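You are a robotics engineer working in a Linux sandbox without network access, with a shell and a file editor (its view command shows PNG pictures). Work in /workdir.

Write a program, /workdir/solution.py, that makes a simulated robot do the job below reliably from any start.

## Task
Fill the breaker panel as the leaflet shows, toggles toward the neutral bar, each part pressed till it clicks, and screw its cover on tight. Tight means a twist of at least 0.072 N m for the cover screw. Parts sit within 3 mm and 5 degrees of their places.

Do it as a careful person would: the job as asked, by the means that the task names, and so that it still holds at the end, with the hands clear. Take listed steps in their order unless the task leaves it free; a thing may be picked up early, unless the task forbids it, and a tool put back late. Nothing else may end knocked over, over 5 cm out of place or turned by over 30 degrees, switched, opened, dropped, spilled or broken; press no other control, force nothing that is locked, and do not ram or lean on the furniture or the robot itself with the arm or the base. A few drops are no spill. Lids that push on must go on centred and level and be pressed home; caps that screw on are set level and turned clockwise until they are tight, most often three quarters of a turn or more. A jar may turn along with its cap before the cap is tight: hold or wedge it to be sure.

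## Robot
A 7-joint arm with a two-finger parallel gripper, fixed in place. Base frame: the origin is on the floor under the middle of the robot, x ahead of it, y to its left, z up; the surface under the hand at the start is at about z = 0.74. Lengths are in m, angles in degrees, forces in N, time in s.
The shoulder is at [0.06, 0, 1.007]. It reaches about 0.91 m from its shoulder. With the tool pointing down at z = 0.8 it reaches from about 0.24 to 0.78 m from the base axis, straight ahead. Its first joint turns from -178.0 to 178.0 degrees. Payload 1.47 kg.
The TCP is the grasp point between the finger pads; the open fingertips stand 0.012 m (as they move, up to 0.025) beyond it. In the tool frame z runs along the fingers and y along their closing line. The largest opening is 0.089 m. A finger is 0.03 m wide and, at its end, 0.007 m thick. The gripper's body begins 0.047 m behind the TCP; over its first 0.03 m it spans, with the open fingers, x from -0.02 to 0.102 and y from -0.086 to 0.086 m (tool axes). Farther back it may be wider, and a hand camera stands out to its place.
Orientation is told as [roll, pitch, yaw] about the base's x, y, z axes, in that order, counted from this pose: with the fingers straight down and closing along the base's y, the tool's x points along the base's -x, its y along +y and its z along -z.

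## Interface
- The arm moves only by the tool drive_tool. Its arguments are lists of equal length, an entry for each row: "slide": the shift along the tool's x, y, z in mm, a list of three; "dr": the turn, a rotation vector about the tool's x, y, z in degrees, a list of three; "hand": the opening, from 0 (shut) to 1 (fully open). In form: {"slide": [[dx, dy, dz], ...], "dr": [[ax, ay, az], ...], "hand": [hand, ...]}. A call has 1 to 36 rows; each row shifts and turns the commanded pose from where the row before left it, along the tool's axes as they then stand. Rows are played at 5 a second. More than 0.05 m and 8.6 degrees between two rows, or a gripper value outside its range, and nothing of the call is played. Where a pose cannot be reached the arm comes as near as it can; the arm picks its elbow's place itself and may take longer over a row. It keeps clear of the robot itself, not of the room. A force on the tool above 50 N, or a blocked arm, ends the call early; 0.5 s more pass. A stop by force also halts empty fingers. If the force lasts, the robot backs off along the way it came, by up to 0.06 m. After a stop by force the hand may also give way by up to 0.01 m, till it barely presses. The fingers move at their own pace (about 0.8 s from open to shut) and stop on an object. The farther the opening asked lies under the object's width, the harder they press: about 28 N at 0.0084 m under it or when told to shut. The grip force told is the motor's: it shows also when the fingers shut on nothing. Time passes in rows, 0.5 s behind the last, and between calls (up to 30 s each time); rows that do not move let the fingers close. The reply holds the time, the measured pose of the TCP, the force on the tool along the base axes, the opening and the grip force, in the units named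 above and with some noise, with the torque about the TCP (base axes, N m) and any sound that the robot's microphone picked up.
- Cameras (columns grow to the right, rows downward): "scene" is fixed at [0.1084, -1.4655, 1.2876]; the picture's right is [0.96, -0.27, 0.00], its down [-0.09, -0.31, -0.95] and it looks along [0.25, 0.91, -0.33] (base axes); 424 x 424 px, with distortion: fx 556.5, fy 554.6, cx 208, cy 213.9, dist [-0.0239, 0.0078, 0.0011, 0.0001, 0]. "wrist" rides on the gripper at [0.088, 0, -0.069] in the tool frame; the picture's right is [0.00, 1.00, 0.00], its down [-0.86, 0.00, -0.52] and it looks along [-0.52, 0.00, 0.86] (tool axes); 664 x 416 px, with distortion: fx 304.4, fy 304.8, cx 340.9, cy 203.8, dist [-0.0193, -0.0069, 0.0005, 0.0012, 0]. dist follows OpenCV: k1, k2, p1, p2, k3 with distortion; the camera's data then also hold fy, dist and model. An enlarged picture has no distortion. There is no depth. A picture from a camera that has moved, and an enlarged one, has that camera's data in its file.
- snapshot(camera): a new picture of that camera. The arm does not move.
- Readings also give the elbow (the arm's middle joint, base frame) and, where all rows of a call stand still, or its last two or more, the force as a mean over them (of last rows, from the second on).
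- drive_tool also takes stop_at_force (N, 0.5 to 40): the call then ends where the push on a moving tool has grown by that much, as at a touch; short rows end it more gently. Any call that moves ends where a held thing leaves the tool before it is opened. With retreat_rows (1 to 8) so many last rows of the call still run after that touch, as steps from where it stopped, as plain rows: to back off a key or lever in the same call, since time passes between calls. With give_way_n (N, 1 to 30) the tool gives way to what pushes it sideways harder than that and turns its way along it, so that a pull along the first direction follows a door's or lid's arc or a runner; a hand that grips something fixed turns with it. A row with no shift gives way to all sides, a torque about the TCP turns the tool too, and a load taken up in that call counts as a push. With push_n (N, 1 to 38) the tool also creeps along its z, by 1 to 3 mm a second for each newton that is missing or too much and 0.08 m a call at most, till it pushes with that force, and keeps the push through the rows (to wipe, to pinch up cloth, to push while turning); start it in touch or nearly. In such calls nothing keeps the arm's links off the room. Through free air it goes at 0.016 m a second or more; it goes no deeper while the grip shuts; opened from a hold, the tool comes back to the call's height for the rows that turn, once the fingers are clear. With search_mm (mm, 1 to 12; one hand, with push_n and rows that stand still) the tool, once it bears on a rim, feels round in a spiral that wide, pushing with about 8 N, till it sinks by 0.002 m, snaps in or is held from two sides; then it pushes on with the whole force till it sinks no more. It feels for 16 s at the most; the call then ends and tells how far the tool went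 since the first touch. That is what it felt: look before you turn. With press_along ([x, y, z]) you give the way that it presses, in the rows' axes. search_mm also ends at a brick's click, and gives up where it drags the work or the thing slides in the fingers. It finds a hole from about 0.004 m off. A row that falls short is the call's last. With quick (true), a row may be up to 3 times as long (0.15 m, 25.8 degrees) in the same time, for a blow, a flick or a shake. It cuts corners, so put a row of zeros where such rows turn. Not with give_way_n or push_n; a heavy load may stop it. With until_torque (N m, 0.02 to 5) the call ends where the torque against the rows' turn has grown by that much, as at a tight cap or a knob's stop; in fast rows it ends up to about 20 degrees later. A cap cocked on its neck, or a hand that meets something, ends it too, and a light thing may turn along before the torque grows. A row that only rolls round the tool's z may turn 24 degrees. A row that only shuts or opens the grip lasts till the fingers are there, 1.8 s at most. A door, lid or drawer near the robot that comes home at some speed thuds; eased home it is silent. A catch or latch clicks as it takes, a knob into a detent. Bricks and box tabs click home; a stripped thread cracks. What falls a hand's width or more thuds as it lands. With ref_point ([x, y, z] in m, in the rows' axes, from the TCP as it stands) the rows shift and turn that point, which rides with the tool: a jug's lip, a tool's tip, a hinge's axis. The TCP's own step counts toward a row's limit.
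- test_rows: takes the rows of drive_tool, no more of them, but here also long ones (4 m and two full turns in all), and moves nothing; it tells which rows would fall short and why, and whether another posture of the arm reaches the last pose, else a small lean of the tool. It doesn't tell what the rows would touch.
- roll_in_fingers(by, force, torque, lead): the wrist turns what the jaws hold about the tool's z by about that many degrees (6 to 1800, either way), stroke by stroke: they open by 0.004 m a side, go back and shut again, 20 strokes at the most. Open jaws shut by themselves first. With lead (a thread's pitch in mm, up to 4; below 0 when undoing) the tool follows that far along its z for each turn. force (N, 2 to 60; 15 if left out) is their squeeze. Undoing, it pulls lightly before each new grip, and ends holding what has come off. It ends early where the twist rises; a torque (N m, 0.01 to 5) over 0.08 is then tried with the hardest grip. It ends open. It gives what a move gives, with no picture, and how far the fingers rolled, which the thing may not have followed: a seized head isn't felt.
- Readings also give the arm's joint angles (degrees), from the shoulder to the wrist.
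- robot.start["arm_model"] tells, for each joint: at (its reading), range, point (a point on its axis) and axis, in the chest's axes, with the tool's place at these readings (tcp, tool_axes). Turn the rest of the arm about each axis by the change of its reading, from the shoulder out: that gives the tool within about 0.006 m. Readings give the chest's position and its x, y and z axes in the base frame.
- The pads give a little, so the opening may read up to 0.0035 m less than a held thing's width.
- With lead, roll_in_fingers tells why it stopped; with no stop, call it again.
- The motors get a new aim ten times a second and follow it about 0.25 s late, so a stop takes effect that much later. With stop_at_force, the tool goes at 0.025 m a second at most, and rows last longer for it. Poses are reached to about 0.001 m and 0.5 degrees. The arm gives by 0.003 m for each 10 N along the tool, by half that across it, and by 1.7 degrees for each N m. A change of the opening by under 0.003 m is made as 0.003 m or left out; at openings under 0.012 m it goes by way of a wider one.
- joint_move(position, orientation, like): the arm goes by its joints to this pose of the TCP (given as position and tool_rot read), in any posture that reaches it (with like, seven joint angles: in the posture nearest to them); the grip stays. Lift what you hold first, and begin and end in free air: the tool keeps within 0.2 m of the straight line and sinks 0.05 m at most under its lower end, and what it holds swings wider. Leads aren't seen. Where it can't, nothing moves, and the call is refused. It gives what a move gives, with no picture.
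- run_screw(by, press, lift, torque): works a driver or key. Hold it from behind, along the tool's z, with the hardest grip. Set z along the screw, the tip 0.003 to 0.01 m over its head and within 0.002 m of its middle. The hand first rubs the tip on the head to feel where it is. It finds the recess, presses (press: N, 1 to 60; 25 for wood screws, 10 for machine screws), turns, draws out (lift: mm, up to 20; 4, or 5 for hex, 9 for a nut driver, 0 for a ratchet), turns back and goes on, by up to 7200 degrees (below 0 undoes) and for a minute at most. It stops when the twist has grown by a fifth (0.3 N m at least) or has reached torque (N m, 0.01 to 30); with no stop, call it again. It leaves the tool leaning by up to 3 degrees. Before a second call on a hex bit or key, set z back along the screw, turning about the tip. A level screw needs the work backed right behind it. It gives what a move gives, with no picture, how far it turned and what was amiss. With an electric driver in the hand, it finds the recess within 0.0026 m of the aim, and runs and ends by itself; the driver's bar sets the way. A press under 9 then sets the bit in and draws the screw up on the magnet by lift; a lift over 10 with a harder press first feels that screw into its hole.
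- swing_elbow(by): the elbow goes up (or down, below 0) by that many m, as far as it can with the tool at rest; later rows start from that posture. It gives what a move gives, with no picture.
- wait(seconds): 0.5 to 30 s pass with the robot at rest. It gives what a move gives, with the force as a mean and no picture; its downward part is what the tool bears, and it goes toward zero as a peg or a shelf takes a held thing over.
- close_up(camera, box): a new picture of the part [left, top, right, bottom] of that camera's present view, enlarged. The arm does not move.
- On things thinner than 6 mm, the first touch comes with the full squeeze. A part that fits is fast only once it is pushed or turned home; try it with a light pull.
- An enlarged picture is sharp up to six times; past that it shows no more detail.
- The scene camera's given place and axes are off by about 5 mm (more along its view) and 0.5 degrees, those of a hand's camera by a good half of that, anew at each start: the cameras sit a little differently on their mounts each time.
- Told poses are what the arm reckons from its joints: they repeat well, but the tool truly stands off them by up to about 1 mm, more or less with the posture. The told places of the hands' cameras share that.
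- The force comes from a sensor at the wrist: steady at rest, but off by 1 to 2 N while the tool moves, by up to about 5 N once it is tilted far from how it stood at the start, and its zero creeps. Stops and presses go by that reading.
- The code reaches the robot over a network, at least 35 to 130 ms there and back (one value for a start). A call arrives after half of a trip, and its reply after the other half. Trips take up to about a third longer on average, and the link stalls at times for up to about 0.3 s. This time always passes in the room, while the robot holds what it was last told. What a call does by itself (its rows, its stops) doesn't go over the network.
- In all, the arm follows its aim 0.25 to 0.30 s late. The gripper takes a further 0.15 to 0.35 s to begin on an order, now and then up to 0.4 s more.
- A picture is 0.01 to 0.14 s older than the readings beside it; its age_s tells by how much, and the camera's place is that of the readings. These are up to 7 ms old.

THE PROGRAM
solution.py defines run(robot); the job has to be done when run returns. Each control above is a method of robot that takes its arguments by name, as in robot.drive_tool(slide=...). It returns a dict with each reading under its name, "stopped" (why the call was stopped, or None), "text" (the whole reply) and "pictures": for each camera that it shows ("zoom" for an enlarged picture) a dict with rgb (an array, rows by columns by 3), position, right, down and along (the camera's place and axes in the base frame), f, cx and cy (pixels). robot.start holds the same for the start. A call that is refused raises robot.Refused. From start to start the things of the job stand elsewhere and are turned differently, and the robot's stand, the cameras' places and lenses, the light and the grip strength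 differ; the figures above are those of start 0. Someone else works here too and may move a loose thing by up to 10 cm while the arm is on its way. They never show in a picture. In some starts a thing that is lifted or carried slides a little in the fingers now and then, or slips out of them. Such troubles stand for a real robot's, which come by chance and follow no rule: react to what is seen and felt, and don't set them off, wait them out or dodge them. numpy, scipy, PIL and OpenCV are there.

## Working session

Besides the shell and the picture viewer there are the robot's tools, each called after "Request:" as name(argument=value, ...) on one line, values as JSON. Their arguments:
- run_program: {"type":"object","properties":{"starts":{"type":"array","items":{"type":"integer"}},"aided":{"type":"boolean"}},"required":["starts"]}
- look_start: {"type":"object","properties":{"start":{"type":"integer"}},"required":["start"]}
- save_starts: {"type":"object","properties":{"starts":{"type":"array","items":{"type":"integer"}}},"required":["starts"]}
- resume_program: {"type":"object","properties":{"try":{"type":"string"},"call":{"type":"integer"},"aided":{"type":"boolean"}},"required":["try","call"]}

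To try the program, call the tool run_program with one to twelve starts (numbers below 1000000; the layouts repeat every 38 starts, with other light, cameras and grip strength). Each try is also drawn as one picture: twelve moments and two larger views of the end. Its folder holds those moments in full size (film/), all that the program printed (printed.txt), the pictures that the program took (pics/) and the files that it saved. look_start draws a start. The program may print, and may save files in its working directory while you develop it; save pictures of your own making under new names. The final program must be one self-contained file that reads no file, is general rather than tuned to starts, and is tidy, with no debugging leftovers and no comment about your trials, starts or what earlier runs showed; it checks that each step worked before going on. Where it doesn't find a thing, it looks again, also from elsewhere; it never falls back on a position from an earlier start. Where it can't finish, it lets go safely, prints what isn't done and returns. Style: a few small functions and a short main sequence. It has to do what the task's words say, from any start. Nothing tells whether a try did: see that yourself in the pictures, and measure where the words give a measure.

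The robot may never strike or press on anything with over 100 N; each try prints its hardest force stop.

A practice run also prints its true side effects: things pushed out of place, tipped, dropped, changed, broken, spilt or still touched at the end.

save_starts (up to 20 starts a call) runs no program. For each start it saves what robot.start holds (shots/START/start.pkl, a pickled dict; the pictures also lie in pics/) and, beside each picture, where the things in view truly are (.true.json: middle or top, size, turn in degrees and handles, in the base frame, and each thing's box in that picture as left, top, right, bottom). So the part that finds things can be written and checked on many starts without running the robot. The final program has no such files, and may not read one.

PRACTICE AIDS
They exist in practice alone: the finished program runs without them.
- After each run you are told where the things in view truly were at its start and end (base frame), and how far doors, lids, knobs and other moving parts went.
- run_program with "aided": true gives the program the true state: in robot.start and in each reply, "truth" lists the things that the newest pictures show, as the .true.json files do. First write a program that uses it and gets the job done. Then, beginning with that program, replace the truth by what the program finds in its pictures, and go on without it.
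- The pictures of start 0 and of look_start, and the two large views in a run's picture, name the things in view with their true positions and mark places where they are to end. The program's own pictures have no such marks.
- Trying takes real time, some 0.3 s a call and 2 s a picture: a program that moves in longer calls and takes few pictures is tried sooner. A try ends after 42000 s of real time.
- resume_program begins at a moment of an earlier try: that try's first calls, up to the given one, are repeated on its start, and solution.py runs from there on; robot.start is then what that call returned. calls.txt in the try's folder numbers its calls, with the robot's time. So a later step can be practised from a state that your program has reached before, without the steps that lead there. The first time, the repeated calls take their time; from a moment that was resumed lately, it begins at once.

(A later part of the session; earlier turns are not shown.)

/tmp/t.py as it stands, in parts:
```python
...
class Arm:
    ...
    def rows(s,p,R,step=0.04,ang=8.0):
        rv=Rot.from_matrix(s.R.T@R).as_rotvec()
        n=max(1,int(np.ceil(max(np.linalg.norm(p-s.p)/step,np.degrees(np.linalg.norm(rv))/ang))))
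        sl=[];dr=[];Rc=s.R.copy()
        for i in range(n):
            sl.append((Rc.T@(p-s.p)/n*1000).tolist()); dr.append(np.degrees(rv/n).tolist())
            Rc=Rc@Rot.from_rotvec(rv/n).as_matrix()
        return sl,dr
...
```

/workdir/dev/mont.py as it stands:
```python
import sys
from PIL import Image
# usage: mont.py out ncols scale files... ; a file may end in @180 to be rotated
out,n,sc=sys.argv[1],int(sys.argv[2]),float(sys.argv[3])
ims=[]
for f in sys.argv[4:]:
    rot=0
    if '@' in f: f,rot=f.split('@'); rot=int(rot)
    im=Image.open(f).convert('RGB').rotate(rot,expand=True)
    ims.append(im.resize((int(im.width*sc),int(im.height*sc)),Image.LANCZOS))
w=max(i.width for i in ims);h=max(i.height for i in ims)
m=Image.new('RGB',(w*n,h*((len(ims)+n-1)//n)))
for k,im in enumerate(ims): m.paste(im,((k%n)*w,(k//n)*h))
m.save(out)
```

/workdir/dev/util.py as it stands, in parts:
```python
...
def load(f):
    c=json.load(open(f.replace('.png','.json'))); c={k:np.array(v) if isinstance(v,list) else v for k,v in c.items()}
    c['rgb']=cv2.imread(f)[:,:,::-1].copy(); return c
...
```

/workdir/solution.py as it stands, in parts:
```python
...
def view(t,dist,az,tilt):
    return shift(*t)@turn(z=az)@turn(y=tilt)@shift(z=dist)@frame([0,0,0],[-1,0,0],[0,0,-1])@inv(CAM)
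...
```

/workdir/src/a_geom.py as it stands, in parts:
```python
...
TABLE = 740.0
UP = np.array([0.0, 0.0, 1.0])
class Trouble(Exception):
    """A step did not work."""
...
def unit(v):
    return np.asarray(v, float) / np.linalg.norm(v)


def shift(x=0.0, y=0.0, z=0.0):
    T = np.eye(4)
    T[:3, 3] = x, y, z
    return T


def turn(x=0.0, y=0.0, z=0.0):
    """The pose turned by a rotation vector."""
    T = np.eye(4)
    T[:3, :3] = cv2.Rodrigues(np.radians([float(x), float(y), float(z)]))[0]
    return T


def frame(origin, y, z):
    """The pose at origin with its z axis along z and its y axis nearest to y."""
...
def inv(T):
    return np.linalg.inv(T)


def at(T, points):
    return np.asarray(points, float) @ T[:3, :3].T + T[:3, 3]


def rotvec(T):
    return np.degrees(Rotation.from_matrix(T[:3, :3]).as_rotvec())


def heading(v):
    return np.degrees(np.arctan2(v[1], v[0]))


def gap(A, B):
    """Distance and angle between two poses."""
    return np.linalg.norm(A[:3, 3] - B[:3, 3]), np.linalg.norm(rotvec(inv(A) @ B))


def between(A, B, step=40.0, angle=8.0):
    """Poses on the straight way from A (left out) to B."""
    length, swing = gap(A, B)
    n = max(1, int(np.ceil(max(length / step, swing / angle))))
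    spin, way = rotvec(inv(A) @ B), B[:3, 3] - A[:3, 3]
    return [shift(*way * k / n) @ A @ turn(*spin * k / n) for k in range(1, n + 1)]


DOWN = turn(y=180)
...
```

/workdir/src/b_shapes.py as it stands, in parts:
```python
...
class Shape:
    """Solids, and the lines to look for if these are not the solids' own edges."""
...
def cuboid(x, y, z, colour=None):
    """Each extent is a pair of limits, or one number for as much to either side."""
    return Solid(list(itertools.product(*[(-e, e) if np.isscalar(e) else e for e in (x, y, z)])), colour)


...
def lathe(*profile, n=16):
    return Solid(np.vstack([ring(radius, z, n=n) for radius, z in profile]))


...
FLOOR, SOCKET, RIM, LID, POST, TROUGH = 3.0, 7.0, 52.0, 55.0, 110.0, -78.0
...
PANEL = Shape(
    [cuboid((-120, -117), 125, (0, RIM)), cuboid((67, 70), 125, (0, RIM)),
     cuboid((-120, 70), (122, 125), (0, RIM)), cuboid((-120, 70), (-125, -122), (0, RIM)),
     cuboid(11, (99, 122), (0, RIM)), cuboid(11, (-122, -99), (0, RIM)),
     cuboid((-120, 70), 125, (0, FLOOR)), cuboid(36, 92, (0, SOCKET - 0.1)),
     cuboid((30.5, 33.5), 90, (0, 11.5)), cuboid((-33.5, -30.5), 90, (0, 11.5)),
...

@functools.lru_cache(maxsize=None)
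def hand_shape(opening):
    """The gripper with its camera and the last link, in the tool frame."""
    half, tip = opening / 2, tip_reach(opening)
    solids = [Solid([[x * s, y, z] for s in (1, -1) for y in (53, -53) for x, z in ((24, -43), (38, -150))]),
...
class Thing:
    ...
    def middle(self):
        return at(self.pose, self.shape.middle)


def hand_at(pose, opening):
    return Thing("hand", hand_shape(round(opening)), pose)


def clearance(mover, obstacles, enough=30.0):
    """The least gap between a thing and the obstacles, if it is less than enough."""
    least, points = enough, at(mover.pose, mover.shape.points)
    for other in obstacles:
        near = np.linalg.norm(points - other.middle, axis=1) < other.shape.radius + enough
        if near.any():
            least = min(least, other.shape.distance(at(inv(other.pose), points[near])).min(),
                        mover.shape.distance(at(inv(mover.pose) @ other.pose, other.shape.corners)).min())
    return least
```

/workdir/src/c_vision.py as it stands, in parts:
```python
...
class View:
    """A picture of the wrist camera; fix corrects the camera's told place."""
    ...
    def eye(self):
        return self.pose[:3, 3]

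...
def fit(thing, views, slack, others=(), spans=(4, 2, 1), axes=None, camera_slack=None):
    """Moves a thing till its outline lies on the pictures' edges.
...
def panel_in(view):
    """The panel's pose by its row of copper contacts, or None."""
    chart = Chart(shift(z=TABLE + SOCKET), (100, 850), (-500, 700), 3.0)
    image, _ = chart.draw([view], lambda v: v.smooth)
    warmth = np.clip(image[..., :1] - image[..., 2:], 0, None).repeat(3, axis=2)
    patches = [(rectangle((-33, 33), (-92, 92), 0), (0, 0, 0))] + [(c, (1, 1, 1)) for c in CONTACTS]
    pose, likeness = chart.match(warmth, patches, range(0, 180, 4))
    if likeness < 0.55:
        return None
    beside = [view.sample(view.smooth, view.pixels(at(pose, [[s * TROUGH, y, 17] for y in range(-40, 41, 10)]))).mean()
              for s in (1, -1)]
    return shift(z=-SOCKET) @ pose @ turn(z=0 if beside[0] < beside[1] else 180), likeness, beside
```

View /tmp/a.png

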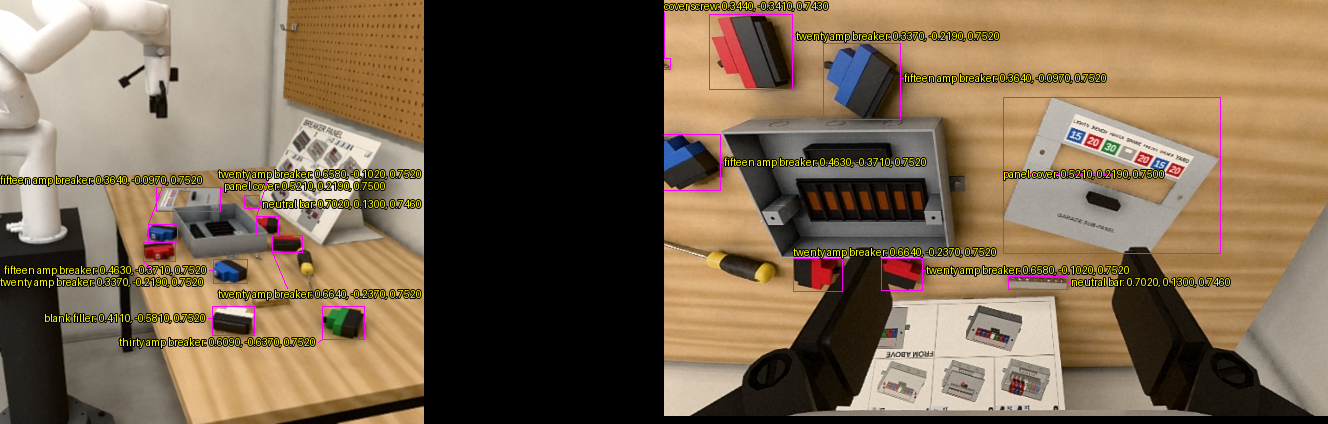

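```bash
cd /workdir; python3 -c "
import pickle,numpy as np
st=pickle.load(open('shots/0/start.pkl','rb'))
print(st.keys())
for k,v in st['arm_model'].items(): print(k,v)
print({k:v for k,v in st['pictures']['wrist'].items() if k!='rgb'})
"; cat runs/016_start9/calls.txt | cut -c1-150 | head -50; python3 dev/mont.py /tmp/a.png 4 0.6 shots/{1,2,3,4,5,6,7,8,10,11,12,14}/pics/000_wrist.png
```

```text
dict_keys(['stopped', 'text', 'clock', 'position', 'tool_rot', 'force', 'moment', 'grip_width', 'grip_force', 'joint angles', 'elbow', 'chest position', 'chest axes', 'pictures', 'arm_model'])
at [69.49, -39.42, -41.62, 126.77, -25.05, 85.28, -142.72]
range [[-175.0, 175.0], [-116.0, 118.0], [-175.0, 175.0], [-3.0, 181.0], [-175.0, 175.0], [-95.0, 178.0], [-175.0, 175.0]]
point [[0.06, 0.0, 0.0], [0.06, 0.0, 0.0], [-0.0052, -0.1742, 0.2264], [0.0381, -0.1581, 0.2513], [0.3344, 0.0258, 0.2931], [0.3344, 0.0258, 0.2931], [0.3949, 0.0717, 0.1961]]
axis [[0.0, 0.0, 1.0], [-0.9366, 0.3504, 0.0], [-0.2225, -0.5947, 0.7726], [-0.5203, 0.7426, 0.4218], [0.7937, 0.6028, -0.0822], [-0.6049, 0.7963, -0.0003], [0.0002, -0.0002, -1.0]]
slides [False, False, False, False, False, False, False]
tcp [0.3949, 0.0717, 0.0463]
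tool_axes [[-1.0, 0.001, -0.0002], [0.001, 1.0, -0.0002], [0.0002, -0.0002, -1.0]]
{'position': array([0.3075, 0.0718, 1.1224]), 'right': array([ 9.0e-04,  1.0e+00, -1.1e-03]), 'down': array([ 8.562e-01, -2.000e-04,  5.166e-01]), 'along': array([ 0.5166, -0.0014, -0.8562]), 'f': 304.4, 'cx': 340.9, 'cy': 203.8, 'fy': 304.8, 'dist': array([-0.0193, -0.0069,  0.0005,  0.0012,  0.    ]), 'model': 'radial', 'age_s': 0.112}
1 1.6 s drive_tool
2 5.2 s joint_move
3 6.2 s drive_tool
4 7.7 s drive_tool
5 9.3 s drive_tool
6 10.5 s drive_tool
7 13.2 s drive_tool
8 14.3 s drive_tool
9 15.1 s drive_tool
10 16.9 s drive_tool
11 17.0 s close_up
12 19.2 s drive_tool
13 20.0 s drive_tool
14 21.0 s drive_tool
15 21.1 s close_up
16 23.3 s joint_move
17 25.1 s drive_tool
18 27.5 s drive_tool
19 27.6 s close_up
20 29.2 s drive_tool
21 30.3 s drive_tool
22 33.5 s drive_tool
23 34.9 s drive_tool
24 36.1 s drive_tool
25 38.6 s drive_tool
26 39.8 s drive_tool
27 40.8 s drive_tool
28 42.4 s joint_move
29 42.5 s close_up
30 44.3 s drive_tool
31 46.0 s drive_tool
32 47.2 s drive_tool
33 49.1 s joint_move
34 50.5 s drive_tool
35 50.6 s close_up
36 53.1 s drive_tool
37 54.6 s drive_tool
38 56.6 s drive_tool
39 59.0 s drive_tool
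40 60.5 s drive_tool
41 62.2 s drive_tool
42 63.9 s drive_tool
43 67.8 s joint_move
44 67.9 s close_up
45 69.5 s drive_tool
46 71.2 s drive_tool
47 72.5 s drive_tool
48 73.6 s drive_tool
49 75.2 s drive_tool
50 76.8 s drive_tool
```

View /tmp/a.png

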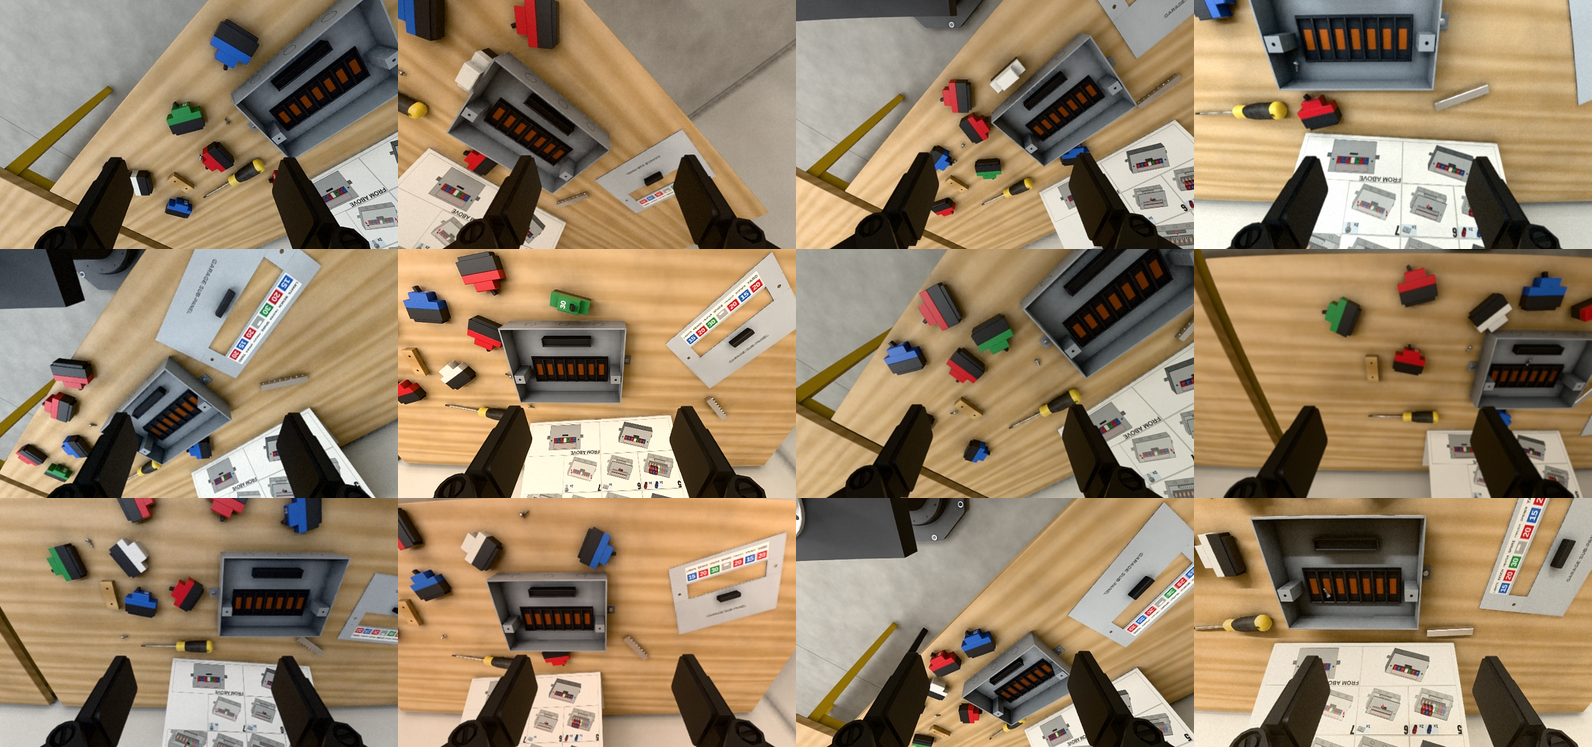

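```bash
cd /workdir; cat > src/d_arm.py <<'EOF'


# ---------------------------------------------------------------- the arm

class Kinematics:
    """The arm's joints, from the model that the robot tells."""

    def __init__(self, start):
        model = start["arm_model"]
        chest = shift(*np.multiply(start["chest position"], 1000))
        chest[:3, :3] = np.transpose(start["chest axes"])
        self.zero = np.radians(model["at"])
        self.low, self.high = np.radians(model["range"]).T + [[0.06], [-0.06]]
        self.points = at(chest, np.multiply(model["point"], 1000))
        self.axes = np.array([unit(chest[:3, :3] @ axis) for axis in model["axis"]])
        self.tool = chest @ frame(np.multiply(model["tcp"], 1000), *model["tool_axes"][1:])

    def forward(self, joints):
        """The tool's pose, and a point and the direction of each joint's axis."""
        T, points, axes = np.eye(4), np.zeros((7, 3)), np.zeros((7, 3))
        for i, change in enumerate(joints - self.zero):
            points[i], axes[i] = at(T, self.points[i]), T[:3, :3] @ self.axes[i]
            T[:3, :3] = T[:3, :3] @ cv2.Rodrigues(self.axes[i] * change)[0]
            T[:3, 3] = points[i] - T[:3, :3] @ self.points[i]
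        return T @ self.tool, points, axes

    def follow(self, goal, joints, relax=0):
        """The joint angles near the given ones that reach the goal, or None."""
        rest = joints
        for step in range(relax + 20):
            T, points, axes = self.forward(joints)
            error = np.r_[(goal - T)[:3, 3] / 250, cv2.Rodrigues(goal[:3, :3] @ T[:3, :3].T)[0].ravel()]
            if step >= relax and np.abs(error).max() < 1e-3:
                return joints
            J = np.vstack([cross(axes, T[:3, 3] - points).T / 250, axes.T])
            back = J.T @ inv(J @ J.T + (2e-4 + 0.02 * error @ error) * np.eye(6))
            change = back @ error + (step < relax) * 0.4 * (np.eye(7) - back @ J) @ (rest - joints)
            joints = np.clip(joints + change / max(1, 2 * np.abs(change).max()), self.low, self.high)
        return None

    def posture(self, goal):
        """Joint angles that reach the goal with the elbow up, or None."""
        wrist = at(goal, [0, 0, -247]) - self.points[0]
        if np.linalg.norm(wrist) > 720:
            return None
        swing = np.arctan2(wrist[1], wrist[0])
        side = np.array([-np.sin(swing), np.cos(swing), 0])
        roll = np.arctan2(-goal[:3, 0] @ side, -goal[:3, 1] @ side)
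        for last in (roll, -roll) if abs(roll) > 2.2 else (roll,):
            joints = self.follow(goal, np.array([swing, 0, 0, 1.7, 0, 1.6, np.clip(last, -2.8, 2.8)]), relax=6)
            if joints is not None:
                return joints
        return None


def tucked(joints, share):
    """A posture that far on the way to one with the hand high and near."""
    return joints + share * (np.array([joints[0], -0.3, 0, 1.5, 0, 1.8, joints[6]]) - joints)


class Arm:
    """The robot's moves; aim is the commanded pose, pose the measured one, load a held thing in the tool frame."""

    def __init__(self, robot):
        self.robot, self.kinematics, self.load = robot, Kinematics(robot.start), None
        self.read(robot.start)
        self.aim, self.opening = self.pose, self.width

    def read(self, reply):
        self.pose = shift(*np.multiply(reply["position"], 1000))
        self.pose[:3, :3] = Rotation.from_euler("xyz", reply["tool_rot"], degrees=True).as_matrix() @ DOWN[:3, :3]
        self.width, self.joints = 1000 * reply["grip_width"], np.radians(reply["joint angles"])
        self.force, self.moment = np.array(reply.get("mean force", reply["force"])), np.array(reply["moment"])
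        self.stopped, self.text = reply["stopped"], reply["text"]

    def drive(self, poses, **options):
        """Goes through the poses, a row for each; tells why it was stopped, if it was."""
        for first in range(0, len(poses), 36):
            slides, turns = [], []
            for goal in poses[first:first + 36]:
                step = inv(self.aim) @ goal
                slides.append(step[:3, 3].round(1).tolist())
                turns.append(rotvec(step).round(1).tolist())
                self.aim = self.aim @ shift(*slides[-1]) @ turn(*turns[-1])
            hand = [min(1.0, self.opening / 89)] * len(slides)
            self.read(self.robot.drive_tool(slide=slides, dr=turns, hand=hand, **options))
            if self.stopped:
                self.aim = self.pose
                break
        return self.stopped

    def move(self, goal, step=30.0, **options):
        return self.drive(between(self.aim, goal, step), **options)

    def grip(self, opening):
        self.opening = opening
        self.drive([self.aim] * 2)

    def jump(self, joints, splits=3):
        """Goes by the joints; a swing that is refused is taken in halves."""
        goal = self.kinematics.forward(joints)[0]
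        angles = Rotation.from_matrix((goal @ DOWN)[:3, :3]).as_euler("xyz", degrees=True)
        try:
            self.read(self.robot.joint_move(position=(goal[:3, 3] / 1000).tolist(), orientation=angles.tolist(),
                                            like=np.degrees(joints).tolist()))
            self.aim = self.pose if self.stopped else goal
        except self.robot.Refused as refusal:
            if not splits:
                raise Trouble(f"the arm cannot go there: {refusal}")
            self.jump((self.joints + joints) / 2, splits - 1)
            self.jump(joints, splits - 1)

    def room(self, joints, obstacles):
        """The least gap that the hand, its load and the wrist keep in a posture."""
        pose, points, _ = self.kinematics.forward(joints)
        movers = [hand_at(pose, self.width), Thing("wrist", WRIST, shift(*points[5]))]
        movers += [self.load.moved(pose)] if self.load else []
        return min(clearance(mover, obstacles) for mover in movers)

    def way_is_clear(self, stops, obstacles):
        margin = min(15.0, self.room(stops[0], obstacles) - 2, self.room(stops[-1], obstacles) - 2)
        for first, last in zip(stops, stops[1:]):
            count = 2 + int(np.abs(last - first) @ [20, 20, 10, 15, 8, 8, 4])
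            if any(self.room(joints, obstacles) < margin for joints in np.linspace(first, last, count)[1:]):
                return False
        return True

    def travel(self, joints, obstacles):
        """Goes to a posture by the lowest way that keeps clear of the obstacles."""
        for shares in sorted(itertools.product((0, 0.15, 0.4, 1), repeat=2), key=sum):
            stops = [tucked(end, share) for end, share in zip((self.joints, joints), shares) if share] + [joints]
            if self.way_is_clear([self.joints] + stops, obstacles):
                for stop in stops:
                    self.jump(stop)
                    if self.stopped:
                        raise Trouble(f"the arm was stopped: {self.stopped}")
                return
        raise Trouble("no clear way for the arm")
EOF
python3 - <<'EOF'
import re
p='/workdir/src/a_geom.py'; s=open(p).read()
s=s.replace('''def shift(x''','''def cross(a, b):
    return a[..., [1, 2, 0]] * b[..., [2, 0, 1]] - a[..., [2, 0, 1]] * b[..., [1, 2, 0]]


def shift(x''',1)
open(p,'w').write(s)
p='/workdir/src/b_shapes.py'; s=open(p).read()
s=s.replace('''        return at(self.pose, self.shape.middle)
''','''        return at(self.pose, self.shape.middle)

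    def moved(self, by):
        return Thing(self.kind, self.shape, by @ self.pose)
''')
s=s.replace('''

@functools.lru_cache(maxsize=None)
def hand_shape''','''WRIST = Shape([lathe((30, -55), (55, -25), (55, 25), (30, 55), n=6)])


@functools.lru_cache(maxsize=None)
def hand_shape''')
s=s.replace('''    """The least gap between a thing and the obstacles, if it is less than enough."""
    least, points = enough, at(mover.pose, mover.shape.points)
''','''    """The least gap between a thing and the table or the obstacles, if it is less than enough."""
    points = at(mover.pose, mover.shape.points)
    least = min(enough, points[:, 2].min() - TABLE)
''')
open(p,'w').write(s)
p='/workdir/src/c_vision.py'; s=open(p).read()
s=s.replace('''    return shift(z=-SOCKET) @ pose @ turn(z=0 if beside[0] < beside[1] else 180), likeness, beside''','''    return shift(z=-SOCKET) @ pose @ turn(z=0 if beside[0] < beside[1] else 180)''')
open(p,'w').write(s)
EOF
cat > src/e_bench.py <<'EOF'


# ---------------------------------------------------------------- looking

STAND = Thing("stand", Shape([cuboid((-200, 150), 130, (0, 750)), cuboid((-30, 150), 90, (750, 1060))]), np.eye(4))


class Bench:
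    """The arm, its camera, and all that is known to be on the table."""

    def __init__(self, robot):
        self.robot, self.arm, self.fix = robot, Arm(robot), np.eye(4)
        self.lens = robot.start["pictures"]["wrist"]
        self.mount = inv(self.arm.pose) @ View(self.lens, self.fix, None).told
        self.panel, self.things = None, [STAND]

    def obstacles(self, but=None):
        return [thing for thing in self.things if thing is not but]

    def picture(self, target=None, half=None):
        """A picture of all that lies within half of the target, or of the whole view."""
        size = np.array(self.lens["rgb"].shape[1::-1])
        low, high = np.zeros(2), size
        if target is not None:
            seen = at(inv(self.arm.pose @ self.mount @ self.fix), target)
            middle = self.lens["f"] * seen[:2] / seen[2] + [self.lens["cx"], self.lens["cy"]]
            span = size * np.clip(self.lens["f"] * half / seen[2] / size[1], 0.08, 0.5)
            low = np.clip(middle - span, 0, size - 2 * span)
            high = low + 2 * span
        reply = self.robot.close_up(camera="wrist", box=np.r_[low, high].round().astype(int).tolist())
        return View(reply["pictures"]["zoom"], self.fix, hand_at(self.arm.pose, self.arm.width))

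    def viewpoints(self, target, distance, bearing, lean):
        """Tool poses that see the target in the free part of the picture, the best first.

        The camera sits on the side of the hand that bearing gives and looks down, leaning by lean toward the hand.
        """
        outward = turn(z=heading(target - self.arm.kinematics.points[0]))
        sight = self.mount @ turn(x=13) @ shift(z=distance)
        options = itertools.product((0, 12, -12, 24, 36, 48), (0, 20, -20, 45, -45, 90, -90, 180))
        for tilt, spin in sorted(options, key=lambda option: 2 * abs(option[0]) + abs(option[1])):
            axes = outward @ turn(y=-tilt) @ inv(outward) @ turn(z=bearing + spin) @ turn(y=lean)
            yield shift(*target) @ axes @ frame([0, 0, 0], [-1, 0, 0], -UP) @ inv(sight)

    def look(self, target, half, distance, bearing=None, lean=0):
        """Takes the camera over the target for a picture of it."""
        bearing = heading(self.arm.pose[:3, 0]) if bearing is None else bearing
        for pose in self.viewpoints(target, distance, bearing, lean):
            joints = self.arm.kinematics.posture(pose)
            if joints is not None and self.arm.room(joints, self.things) > 25:
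                self.arm.travel(joints, self.things)
                return self.picture(target, half)
        raise Trouble("no place to look from")


def find_panel(bench):
    """Finds the panel, and learns the camera's true place from several views of it."""
    pose = panel_in(bench.picture())
    for bearing in (0, -45, 45):
        if pose is None:
            pose = panel_in(bench.look(at(turn(z=bearing), [520, 0, TABLE]), 400, 480, bearing))
    if pose is None:
        raise Trouble("the panel is not in sight")
    panel = bench.panel = Thing("panel", PANEL, pose)
    behind = Thing("leaflet", Shape([cuboid((200, 500), 330, (0, 280))]), pose)
    bench.things += [panel, behind]
    facing = heading(pose[:3, 0])
    views = [bench.look(at(pose, [0, 0, 20]), 100, distance, facing + side, lean)
             for side, distance, lean in ((90, 260, 15), (0, 280, 15), (0, 260, -15), (-90, 330, -10), (-90, 230, 17))]
    fit(panel, views, (10, 10, 3, 0, 0, 5), spans=(5, 3))
    quality = fit(panel, views, (5, 5, 2, 0, 0, 3), spans=(4, 2, 1, 0.6), camera_slack=(3, 3, 3, 0.5, 0.5, 0.5))
    print(quality)
    return views
EOF
cat > dev/survey.py <<'EOF'
import pickle, time
def dump(v): return dict(told=v.told, f=v.f, centre=v.centre, rgb=v.rgb.astype(np.uint8), hand=v.hand.pose)
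def run(robot):
    t0=time.time()
    b=Bench(robot)
    views=find_panel(b)
    P=b.panel.pose
    print(P[:3,3].round(2),heading(P[:3,0]),b.fix[:3,3].round(2),rotvec(b.fix).round(2),time.time()-t0)
    b.arm.grip(0)
    sv=[]
    for x,y in ((-130,330),(90,330),(90,-40),(-130,-40),(-130,-410),(90,-410)):
        sv.append(b.look(at(P,[x,y,10]),140,420,heading(P[:3,0])))
    pickle.dump(dict(panel=P,fix=b.fix,cal=[dump(v) for v in views],survey=[dump(v) for v in sv],mount=b.mount),open('survey.pkl','wb'))
    print(time.time()-t0, time.strftime('%X'))
EOF
cat > build.sh <<'EOF'
#!/bin/sh
# build.sh [extra files]: concatenates src/*.py and the extras into solution.py
cat src/*.py "$@" > solution.py
python3 -m py_compile solution.py
EOF
chmod +x build.sh; ./build.sh dev/survey.py
```

```text
(no output)
```

Request:
run_program(starts=[14,4])

```text
start 14: the program crashed; ended at 29 s after 24 calls; force stops 0; side effects: none; picture: runs/017_start14/film.png
truly, at the start (base frame, m): panel cover middle [0.419, 0.232, 0.75], turned 174.0 degrees; fifteen amp breaker middle [0.287, -0.204, 0.752], turned 124.0 degrees; twenty amp breaker middle [0.29, -0.08, 0.752], turned 30.0 degrees; thirty amp breaker middle [0.397, -0.448, 0.776], turned -176.0 degrees; blank filler middle [0.423, -0.36, 0.752], turned 91.0 degrees; twenty amp breaker middle [0.277, -0.465, 0.752], turned -122.0 degrees; fifteen amp breaker middle [0.299, -0.267, 0.752], turned -97.0 degrees; twenty amp breaker middle [0.424, -0.664, 0.752], turned 111.0 degrees; neutral bar middle [0.589, 0.07, 0.746], turned 93.0 degrees; cover screw middle [0.497, -0.183, 0.749], turned 108.0 degrees; cover screw middle [0.324, -0.346, 0.743], turned -59.0 degrees; breaker panel leaflet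 middle [0.721, -0.123, 0.873], turned -90.0 degrees
truly, at the end (base frame, m): panel cover middle [0.419, 0.232, 0.75], turned 174.0 degrees; fifteen amp breaker middle [0.287, -0.204, 0.752], turned 124.0 degrees; twenty amp breaker middle [0.29, -0.08, 0.752], turned 30.0 degrees; thirty amp breaker middle [0.397, -0.448, 0.776], turned -176.0 degrees; blank filler middle [0.423, -0.36, 0.752], turned 91.0 degrees; twenty amp breaker middle [0.277, -0.465, 0.752], turned -122.0 degrees; fifteen amp breaker middle [0.299, -0.267, 0.752], turned -97.0 degrees; twenty amp breaker middle [0.424, -0.664, 0.752], turned 111.0 degrees; neutral bar middle [0.589, 0.07, 0.746], turned 93.0 degrees; cover screw middle [0.497, -0.183, 0.749], turned 108.0 degrees; cover screw middle [0.324, -0.346, 0.743], turned -59.0 degrees
/ 1000).tolist(), orientation=angles.tolist(),
              ~~~~~~~~~~~~~~~~~~~~~^^^^^^^^^^^^^^^^^^^^^^^^^^^^^^^^^^^^^^^^^^^^^^^^^^^^^^^^^^^^^^^^^^^^^
                                    like=np.degrees(joints).tolist()))
                                    ^^^^^^^^^^^^^^^^^^^^^^^^^^^^^^^^^
           ~~~~~~~~~~~~^^
Refused: it found no way there; nothing moved

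During handling of the above exception, another exception occurred:

Traceback (most recent call last):
  File "solution.py", line 566, in jump
    self.read(self.robot.joint_move(position=(goal[:3, 3] / 1000).tolist(), orientation=angles.tolist(),
              ~~~~~~~~~~~~~~~~~~~~~^^^^^^^^^^^^^^^^^^^^^^^^^^^^^^^^^^^^^^^^^^^^^^^^^^^^^^^^^^^^^^^^^^^^^
Refused: it found no way there; nothing moved

During handling of the above exception, another exception occurred:

Traceback (most recent call last):
  File "solution.py", line 685, in run
    sv.append(b.look(at(P,[x,y,10]),140,420,heading(P[:3,0])))
              ~~~~~~^^^^^^^^^^^^^^^^^^^^^^^^^^^^^^^^^^^^^^^^^
  File "solution.py", line 651, in look
    self.arm.travel(joints, self.things)
    ~~~~~~~~~~~~~~~^^^^^^^^^^^^^^^^^^^^^
  File "solution.py", line 596, in travel
    self.jump(stop)
    ~~~~~~~~~^^^^^^
  File "solution.py", line 573, in jump
    self.jump(joints, splits - 1)
    ~~~~~~~~~^^^^^^^^^^^^^^^^^^^^
  File "solution.py", line 573, in jump
    self.jump(joints, splits - 1)
    ~~~~~~~~~^^^^^^^^^^^^^^^^^^^^
  File "solution.py", line 572, in jump
    self.jump((self.joints + joints) / 2, splits - 1)
    ~~~~~~~~~^^^^^^^^^^^^^^^^^^^^^^^^^^^^^^^^^^^^^^^^
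  File "solution.py", line 571, in jump
    raise Trouble(f"the arm cannot go there: {refusal}")
<run_path>.Trouble: the arm cannot go there: it found no way there; nothing moved

start 4: the program crashed; ended at 28 s after 24 calls; force stops 0; side effects: none; picture: runs/017_start4/film.png
truly, at the start (base frame, m): panel cover middle [0.448, 0.37, 0.75], turned 30.0 degrees; fifteen amp breaker middle [0.413, -0.287, 0.752], turned -85.0 degrees; twenty amp breaker middle [0.29, -0.027, 0.752], turned -16.0 degrees; thirty amp breaker middle [0.294, -0.152, 0.752], turned -11.0 degrees; blank filler middle [0.508, -0.543, 0.752], turned 108.0 degrees; twenty amp breaker middle [0.296, -0.435, 0.752], turned -75.0 degrees; fifteen amp breaker middle [0.63, -0.523, 0.752], turned -77.0 degrees; twenty amp breaker middle [0.61, -0.168, 0.752], turned 14.0 degrees; neutral bar middle [0.586, 0.107, 0.746], turned 112.0 degrees; cover screw middle [0.27, -0.262, 0.743], turned 159.0 degrees; cover screw middle [0.528, -0.189, 0.747], turned -66.0 degrees; breaker panel leaflet middle [0.78, -0.008, 0.873], turned -94.0 degrees; cross screwdriver middle [0.615, -0.336, 0.755], turned -86.0 degrees
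truly, at the end (base frame, m): panel cover middle [0.448, 0.37, 0.75], turned 30.0 degrees; fifteen amp breaker middle [0.413, -0.287, 0.752], turned -85.0 degrees; twenty amp breaker middle [0.29, -0.027, 0.752], turned -16.0 degrees; thirty amp breaker middle [0.294, -0.152, 0.752], turned -11.0 degrees; blank filler middle [0.508, -0.543, 0.752], turned 108.0 degrees; twenty amp breaker middle [0.296, -0.435, 0.752], turned -75.0 degrees; fifteen amp breaker middle [0.63, -0.523, 0.752], turned -77.0 degrees; twenty amp breaker middle [0.61, -0.168, 0.752], turned 14.0 degrees; neutral bar middle [0.586, 0.107, 0.746], turned 112.0 degrees; cover screw middle [0.27, -0.262, 0.743], turned 159.0 degrees; cover screw middle [0.528, -0.189, 0.747], turned -66.0 degrees
/ 1000).tolist(), orientation=angles.tolist(),
              ~~~~~~~~~~~~~~~~~~~~~^^^^^^^^^^^^^^^^^^^^^^^^^^^^^^^^^^^^^^^^^^^^^^^^^^^^^^^^^^^^^^^^^^^^^
                                    like=np.degrees(joints).tolist()))
                                    ^^^^^^^^^^^^^^^^^^^^^^^^^^^^^^^^^
           ~~~~~~~~~~~~^^
Refused: it found no way there; nothing moved

During handling of the above exception, another exception occurred:

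Traceback (most recent call last):
  File "solution.py", line 566, in jump
    self.read(self.robot.joint_move(position=(goal[:3, 3] / 1000).tolist(), orientation=angles.tolist(),
              ~~~~~~~~~~~~~~~~~~~~~^^^^^^^^^^^^^^^^^^^^^^^^^^^^^^^^^^^^^^^^^^^^^^^^^^^^^^^^^^^^^^^^^^^^^
Refused: it found no way there; nothing moved

During handling of the above exception, another exception occurred:

Traceback (most recent call last):
  File "solution.py", line 685, in run
    sv.append(b.look(at(P,[x,y,10]),140,420,heading(P[:3,0])))
              ~~~~~~^^^^^^^^^^^^^^^^^^^^^^^^^^^^^^^^^^^^^^^^^
  File "solution.py", line 651, in look
    self.arm.travel(joints, self.things)
    ~~~~~~~~~~~~~~~^^^^^^^^^^^^^^^^^^^^^
  File "solution.py", line 596, in travel
    self.jump(stop)
    ~~~~~~~~~^^^^^^
  File "solution.py", line 573, in jump
    self.jump(joints, splits - 1)
    ~~~~~~~~~^^^^^^^^^^^^^^^^^^^^
  File "solution.py", line 572, in jump
    self.jump((self.joints + joints) / 2, splits - 1)
    ~~~~~~~~~^^^^^^^^^^^^^^^^^^^^^^^^^^^^^^^^^^^^^^^^
  File "solution.py", line 573, in jump
    self.jump(joints, splits - 1)
    ~~~~~~~~~^^^^^^^^^^^^^^^^^^^^
  File "solution.py", line 571, in jump
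    raise Trouble(f"the arm cannot go there: {refusal}")
<run_path>.Trouble: the arm cannot go there: it found no way there; nothing moved
```

```bash
cd /workdir; ls -la --time-style=full-iso runs/017_start14 runs/017_start4 | cut -c30-; head -5 runs/017_start14/printed.txt runs/017_start4/printed.txt; cat runs/017_start14/calls.txt; python3 dev/mont.py /tmp/a.png 3 0.75 runs/017_start14/pics/*zoom.png
```

```text
4096 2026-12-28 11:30:21.201995833 +0000 .
4096 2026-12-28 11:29:48.821997287 +0000 ..
 388 1970-01-01 00:00:00.000000000 +0000 calls.txt
4096 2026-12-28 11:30:21.193995834 +0000 film
8761 1970-01-01 00:00:00.000000000 +0000 film.png
4096 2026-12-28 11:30:14.390767906 +0000 pics
4229 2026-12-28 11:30:16.397996049 +0000 printed.txt
2083 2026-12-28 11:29:48.825886626 +0000 solution.py



096 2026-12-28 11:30:20.717995855 +0000 .
096 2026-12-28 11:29:48.821997287 +0000 ..
387 1970-01-01 00:00:00.000000000 +0000 calls.txt
096 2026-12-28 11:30:20.713995855 +0000 film
635 1970-01-01 00:00:00.000000000 +0000 film.png
096 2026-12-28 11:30:13.171937538 +0000 pics
204 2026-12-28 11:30:15.977996068 +0000 printed.txt
083 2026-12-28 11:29:48.743500695 +0000 solution.py
==> runs/017_start14/printed.txt <==
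0.9926598906517029
[ 484.41 -130.76  739.68] -0.012556062065804136 [-1.86  1.53  5.3 ] [ 0.32  0.11 -0.19] 16.446364402770996
Traceback (most recent call last):
  File "solution.py", line 566, in jump
    self.read(self.robot.joint_move(position=(goal[:3, 3] / 1000).tolist(), orientation=angles.tolist(),

==> runs/017_start4/printed.txt <==
1.0
[484.66 -80.21 739.83] 1.165791103935136 [2.03 2.34 0.45] [ 0.37  0.02 -1.22] 15.533698320388794
Traceback (most recent call last):
  File "solution.py", line 566, in jump
    self.read(self.robot.joint_move(position=(goal[:3, 3] / 1000).tolist(), orientation=angles.tolist(),
1 0.1 s close_up
2 5.1 s joint_move
3 5.2 s close_up
4 7.8 s joint_move
5 7.9 s close_up
6 10.2 s joint_move
7 10.2 s close_up
8 15.1 s joint_move
9 15.1 s close_up
10 16.7 s joint_move
11 16.7 s close_up
12 19.0 s drive_tool
13 21.1 s joint_move
14 21.1 s close_up
15 23.4 s joint_move
16 23.5 s close_up
17 26.2 s joint_move
18 26.3 s close_up
19 27.5 s joint_move
20 28.6 s joint_move
```

View /tmp/a.png

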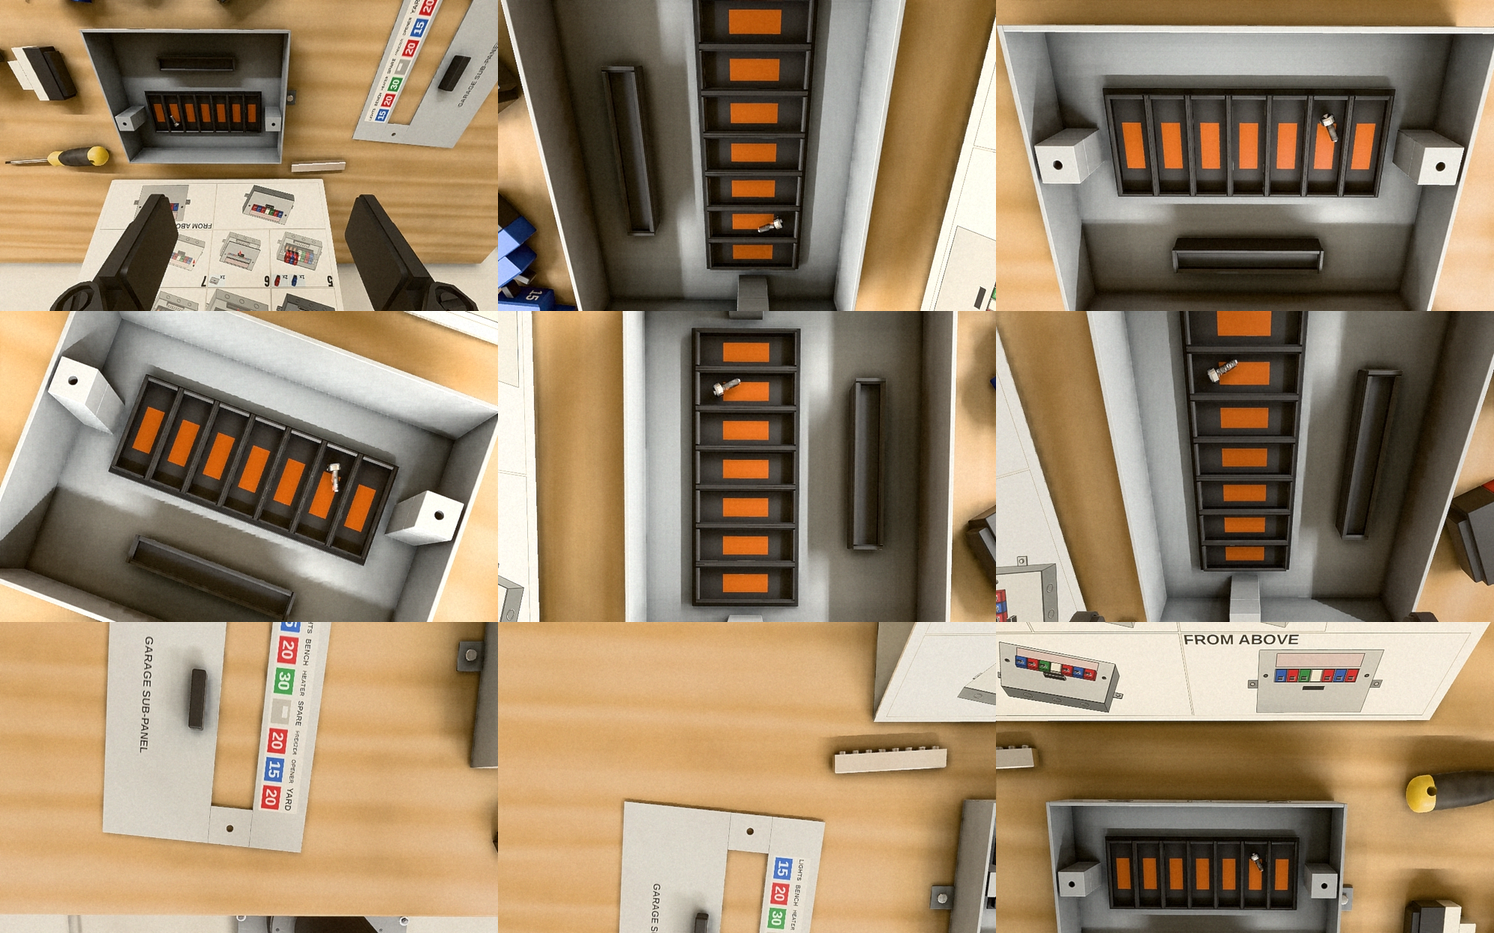

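```bash
cd /workdir; cat > dev/x.py <<'EOF'
import pickle
def run(robot):
    b=Bench(robot); a=b.arm
    find_panel(b); P=b.panel.pose
    a.grip(0)
    for x,y,d in ((-130,-40,420),(-130,-40,350),(-130,-40,280),(-200,-40,280),(-130,-410,420),(90,-410,420)):
      for n,pose in enumerate(b.viewpoints(at(P,[x,y,10]),d,heading(P[:3,0]),0)):
        q=a.kinematics.posture(pose)
        if q is None: print('noik'); continue
        print(x,y,d,n,pose[:3,3].round(),np.degrees(q).round(),round(a.room(q,b.things)))
        s=inv(a.aim)@pose
        print('   ',robot.test_rows(slide=[s[:3,3].tolist()],dr=[rotvec(s).tolist()],hand=[0])['text'][:400].replace('\n',' | '))
        try: a.jump(q,0); print('   ok',np.degrees(a.joints).round(), gap(a.pose,pose)); break
        except Trouble as e: print('   ',e)
        if n>2: break
EOF
./build.sh dev/x.py
```

```text
(no output)
```

Request:
run_program(starts=[14])

```text
start 14: the program ran to its end; ended at 31 s after 36 calls; force stops 0; side effects: none; picture: runs/018_start14/film.png
truly, at the start (base frame, m): panel cover middle [0.419, 0.232, 0.75], turned 174.0 degrees; fifteen amp breaker middle [0.287, -0.204, 0.752], turned 124.0 degrees; twenty amp breaker middle [0.29, -0.08, 0.752], turned 30.0 degrees; thirty amp breaker middle [0.397, -0.448, 0.776], turned -176.0 degrees; blank filler middle [0.423, -0.36, 0.752], turned 91.0 degrees; twenty amp breaker middle [0.277, -0.465, 0.752], turned -122.0 degrees; fifteen amp breaker middle [0.299, -0.267, 0.752], turned -97.0 degrees; twenty amp breaker middle [0.424, -0.664, 0.752], turned 111.0 degrees; neutral bar middle [0.589, 0.07, 0.746], turned 93.0 degrees; cover screw middle [0.497, -0.183, 0.749], turned 108.0 degrees; cover screw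 middle [0.324, -0.346, 0.743], turned -59.0 degrees; breaker panel leaflet middle [0.721, -0.123, 0.873], turned -90.0 degrees
truly, at the end (base frame, m): panel cover middle [0.419, 0.232, 0.75], turned 174.0 degrees; fifteen amp breaker middle [0.287, -0.204, 0.752], turned 124.0 degrees; twenty amp breaker middle [0.29, -0.08, 0.752], turned 30.0 degrees; thirty amp breaker middle [0.397, -0.448, 0.776], turned -176.0 degrees; blank filler middle [0.423, -0.36, 0.752], turned 91.0 degrees; twenty amp breaker middle [0.277, -0.465, 0.752], turned -122.0 degrees; fifteen amp breaker middle [0.299, -0.267, 0.752], turned -97.0 degrees; twenty amp breaker middle [0.424, -0.664, 0.752], turned 111.0 degrees; neutral bar middle [0.589, 0.07, 0.746], turned 93.0 degrees; cover screw middle [0.497, -0.183, 0.749], turned 108.0 degrees; cover screw middle [0.324, -0.346, 0.743], turned -59.0 degrees; cross screwdriver middle [0.574, -0.42, 0.755], turned -83.0 degrees
0.992946720123291
-130 -40 420 0 [ 294. -170. 1078.] [-45. -49.  -1. 142.  12.  74. -47.] 30
    every row is in reach
    the arm cannot go there: it found no way there; nothing moved
-130 -40 420 1 [ 298. -191. 1078.] [-50. -41.  -1. 136.  16.  79. -73.] 30
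    every row is in reach
   ok [-49. -41.  -2. 136.  16.  78. -73.] (np.float64(0.701480763080995), np.float64(0.19045965881268623))
-130 -40 350 0 [ 294. -170. 1008.] [-44. -51.  -1. 154.  13.  64. -49.] 30
    every row is in reach
    the arm cannot go there: it found no way there; nothing moved
-130 -40 350 1 [ 298. -191. 1008.] [-49. -41.  -1. 148.  17.  68. -76.] 30
    every row is in reach
   ok [-48. -41.  -2. 148.  17.  68. -75.] (np.float64(0.4394366481766946), np.float64(0.32626979438321096))
-130 -40 280 0 [ 294. -170.  938.] [-42. -48.  -1. 165.  14.  51. -51.] 30
    every row is in reach
    the arm cannot go there: it found no way there; nothing moved
-130 -40 280 1 [ 298. -191.  938.] [-48. -38.  -2. 157.  19.  55. -79.] 30
    every row is in reach
   ok [-49. -38.  -0. 157.  21.  56. -80.] (np.float64(0.377015783732619), np.float64(0.29890044649432973))
-200 -40 280 0 [ 224. -170.  938.] [-59. -62.  -1. 169.  16.  64. -65.] 26
    every row is in reach
    the arm cannot go there: it found no way there; nothing moved
-200 -40 280 1 [ 228. -190.  938.] [-62. -48.  -1. 162.  19.  65. -91.] 30
    every row is in reach
    the arm cannot go there: it found no way there; nothing moved
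-200 -40 280 2 [ 228. -149.  938.] [-49. -74.  -1. 174.   9.  64. -32.] 8
    every row is in reach
    the arm cannot go there: it found no way there; nothing moved
noik
-200 -40 280 4 [ 256. -194.  944.] [-52. -39.  -1. 155.  12.  65. -56.] 30
    every row is in reach
   ok [-54. -39.   1. 155.  13.  65. -57.] (np.float64(0.3072925759151329), np.float64(0.34352086609874377))
-130 -410 420 0 [ 293. -540. 1078.] [-76.  17.   3.  80.  17.  78. -76.] 30
    every row is in reach
   ok [-74.  17.   1.  80.  17.  78. -76.] (np.float64(0.1916483746396372), np.float64(0.2109494745759005))
noik
noik
90 -410 420 2 [ 516. -520. 1078.] [-54.  35.   3.  56.   8.  74. -32.] 30
    every row is in reach
   ok [-52.  35.   1.  56.   9.  74. -33.] (np.float64(0.6170421524460259), np.float64(0.35448728502974547))
```

```bash
cd /workdir; python3 - <<'EOF'
p='/workdir/src/d_arm.py'; s=open(p).read()
a=s.index('    def jump('); b=s.index('    def room(')
s=s[:a]+'''    def jump(self, joints):
        """Goes by the joints or, where the robot refuses that, by rows along the same way."""
        goal = self.kinematics.forward(joints)[0]
        angles = Rotation.from_matrix((goal @ DOWN)[:3, :3]).as_euler("xyz", degrees=True)
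        try:
            self.read(self.robot.joint_move(position=(goal[:3, 3] / 1000).tolist(), orientation=angles.tolist(),
                                            like=np.degrees(joints).tolist()))
            self.aim = self.pose if self.stopped else goal
        except self.robot.Refused:
            count = 2 + int(3 * np.abs(joints - self.joints).max())
            marks = [self.aim] + [self.kinematics.forward(q)[0] for q in np.linspace(self.joints, joints, count)[1:]]
            self.drive([pose for pair in zip(marks, marks[1:]) for pose in between(*pair)])
        if self.stopped or gap(self.pose, goal)[0] > 8:
            self.aim = self.pose
            raise Trouble(f"the arm did not get there: {self.stopped}")

'''+s[b:]
s=s.replace('''                    self.jump(stop)
                    if self.stopped:
                        raise Trouble(f"the arm was stopped: {self.stopped}")
''','''                    self.jump(stop)
''')
open(p,'w').write(s)
EOF
./build.sh dev/survey.py
```

```text
(no output)
```

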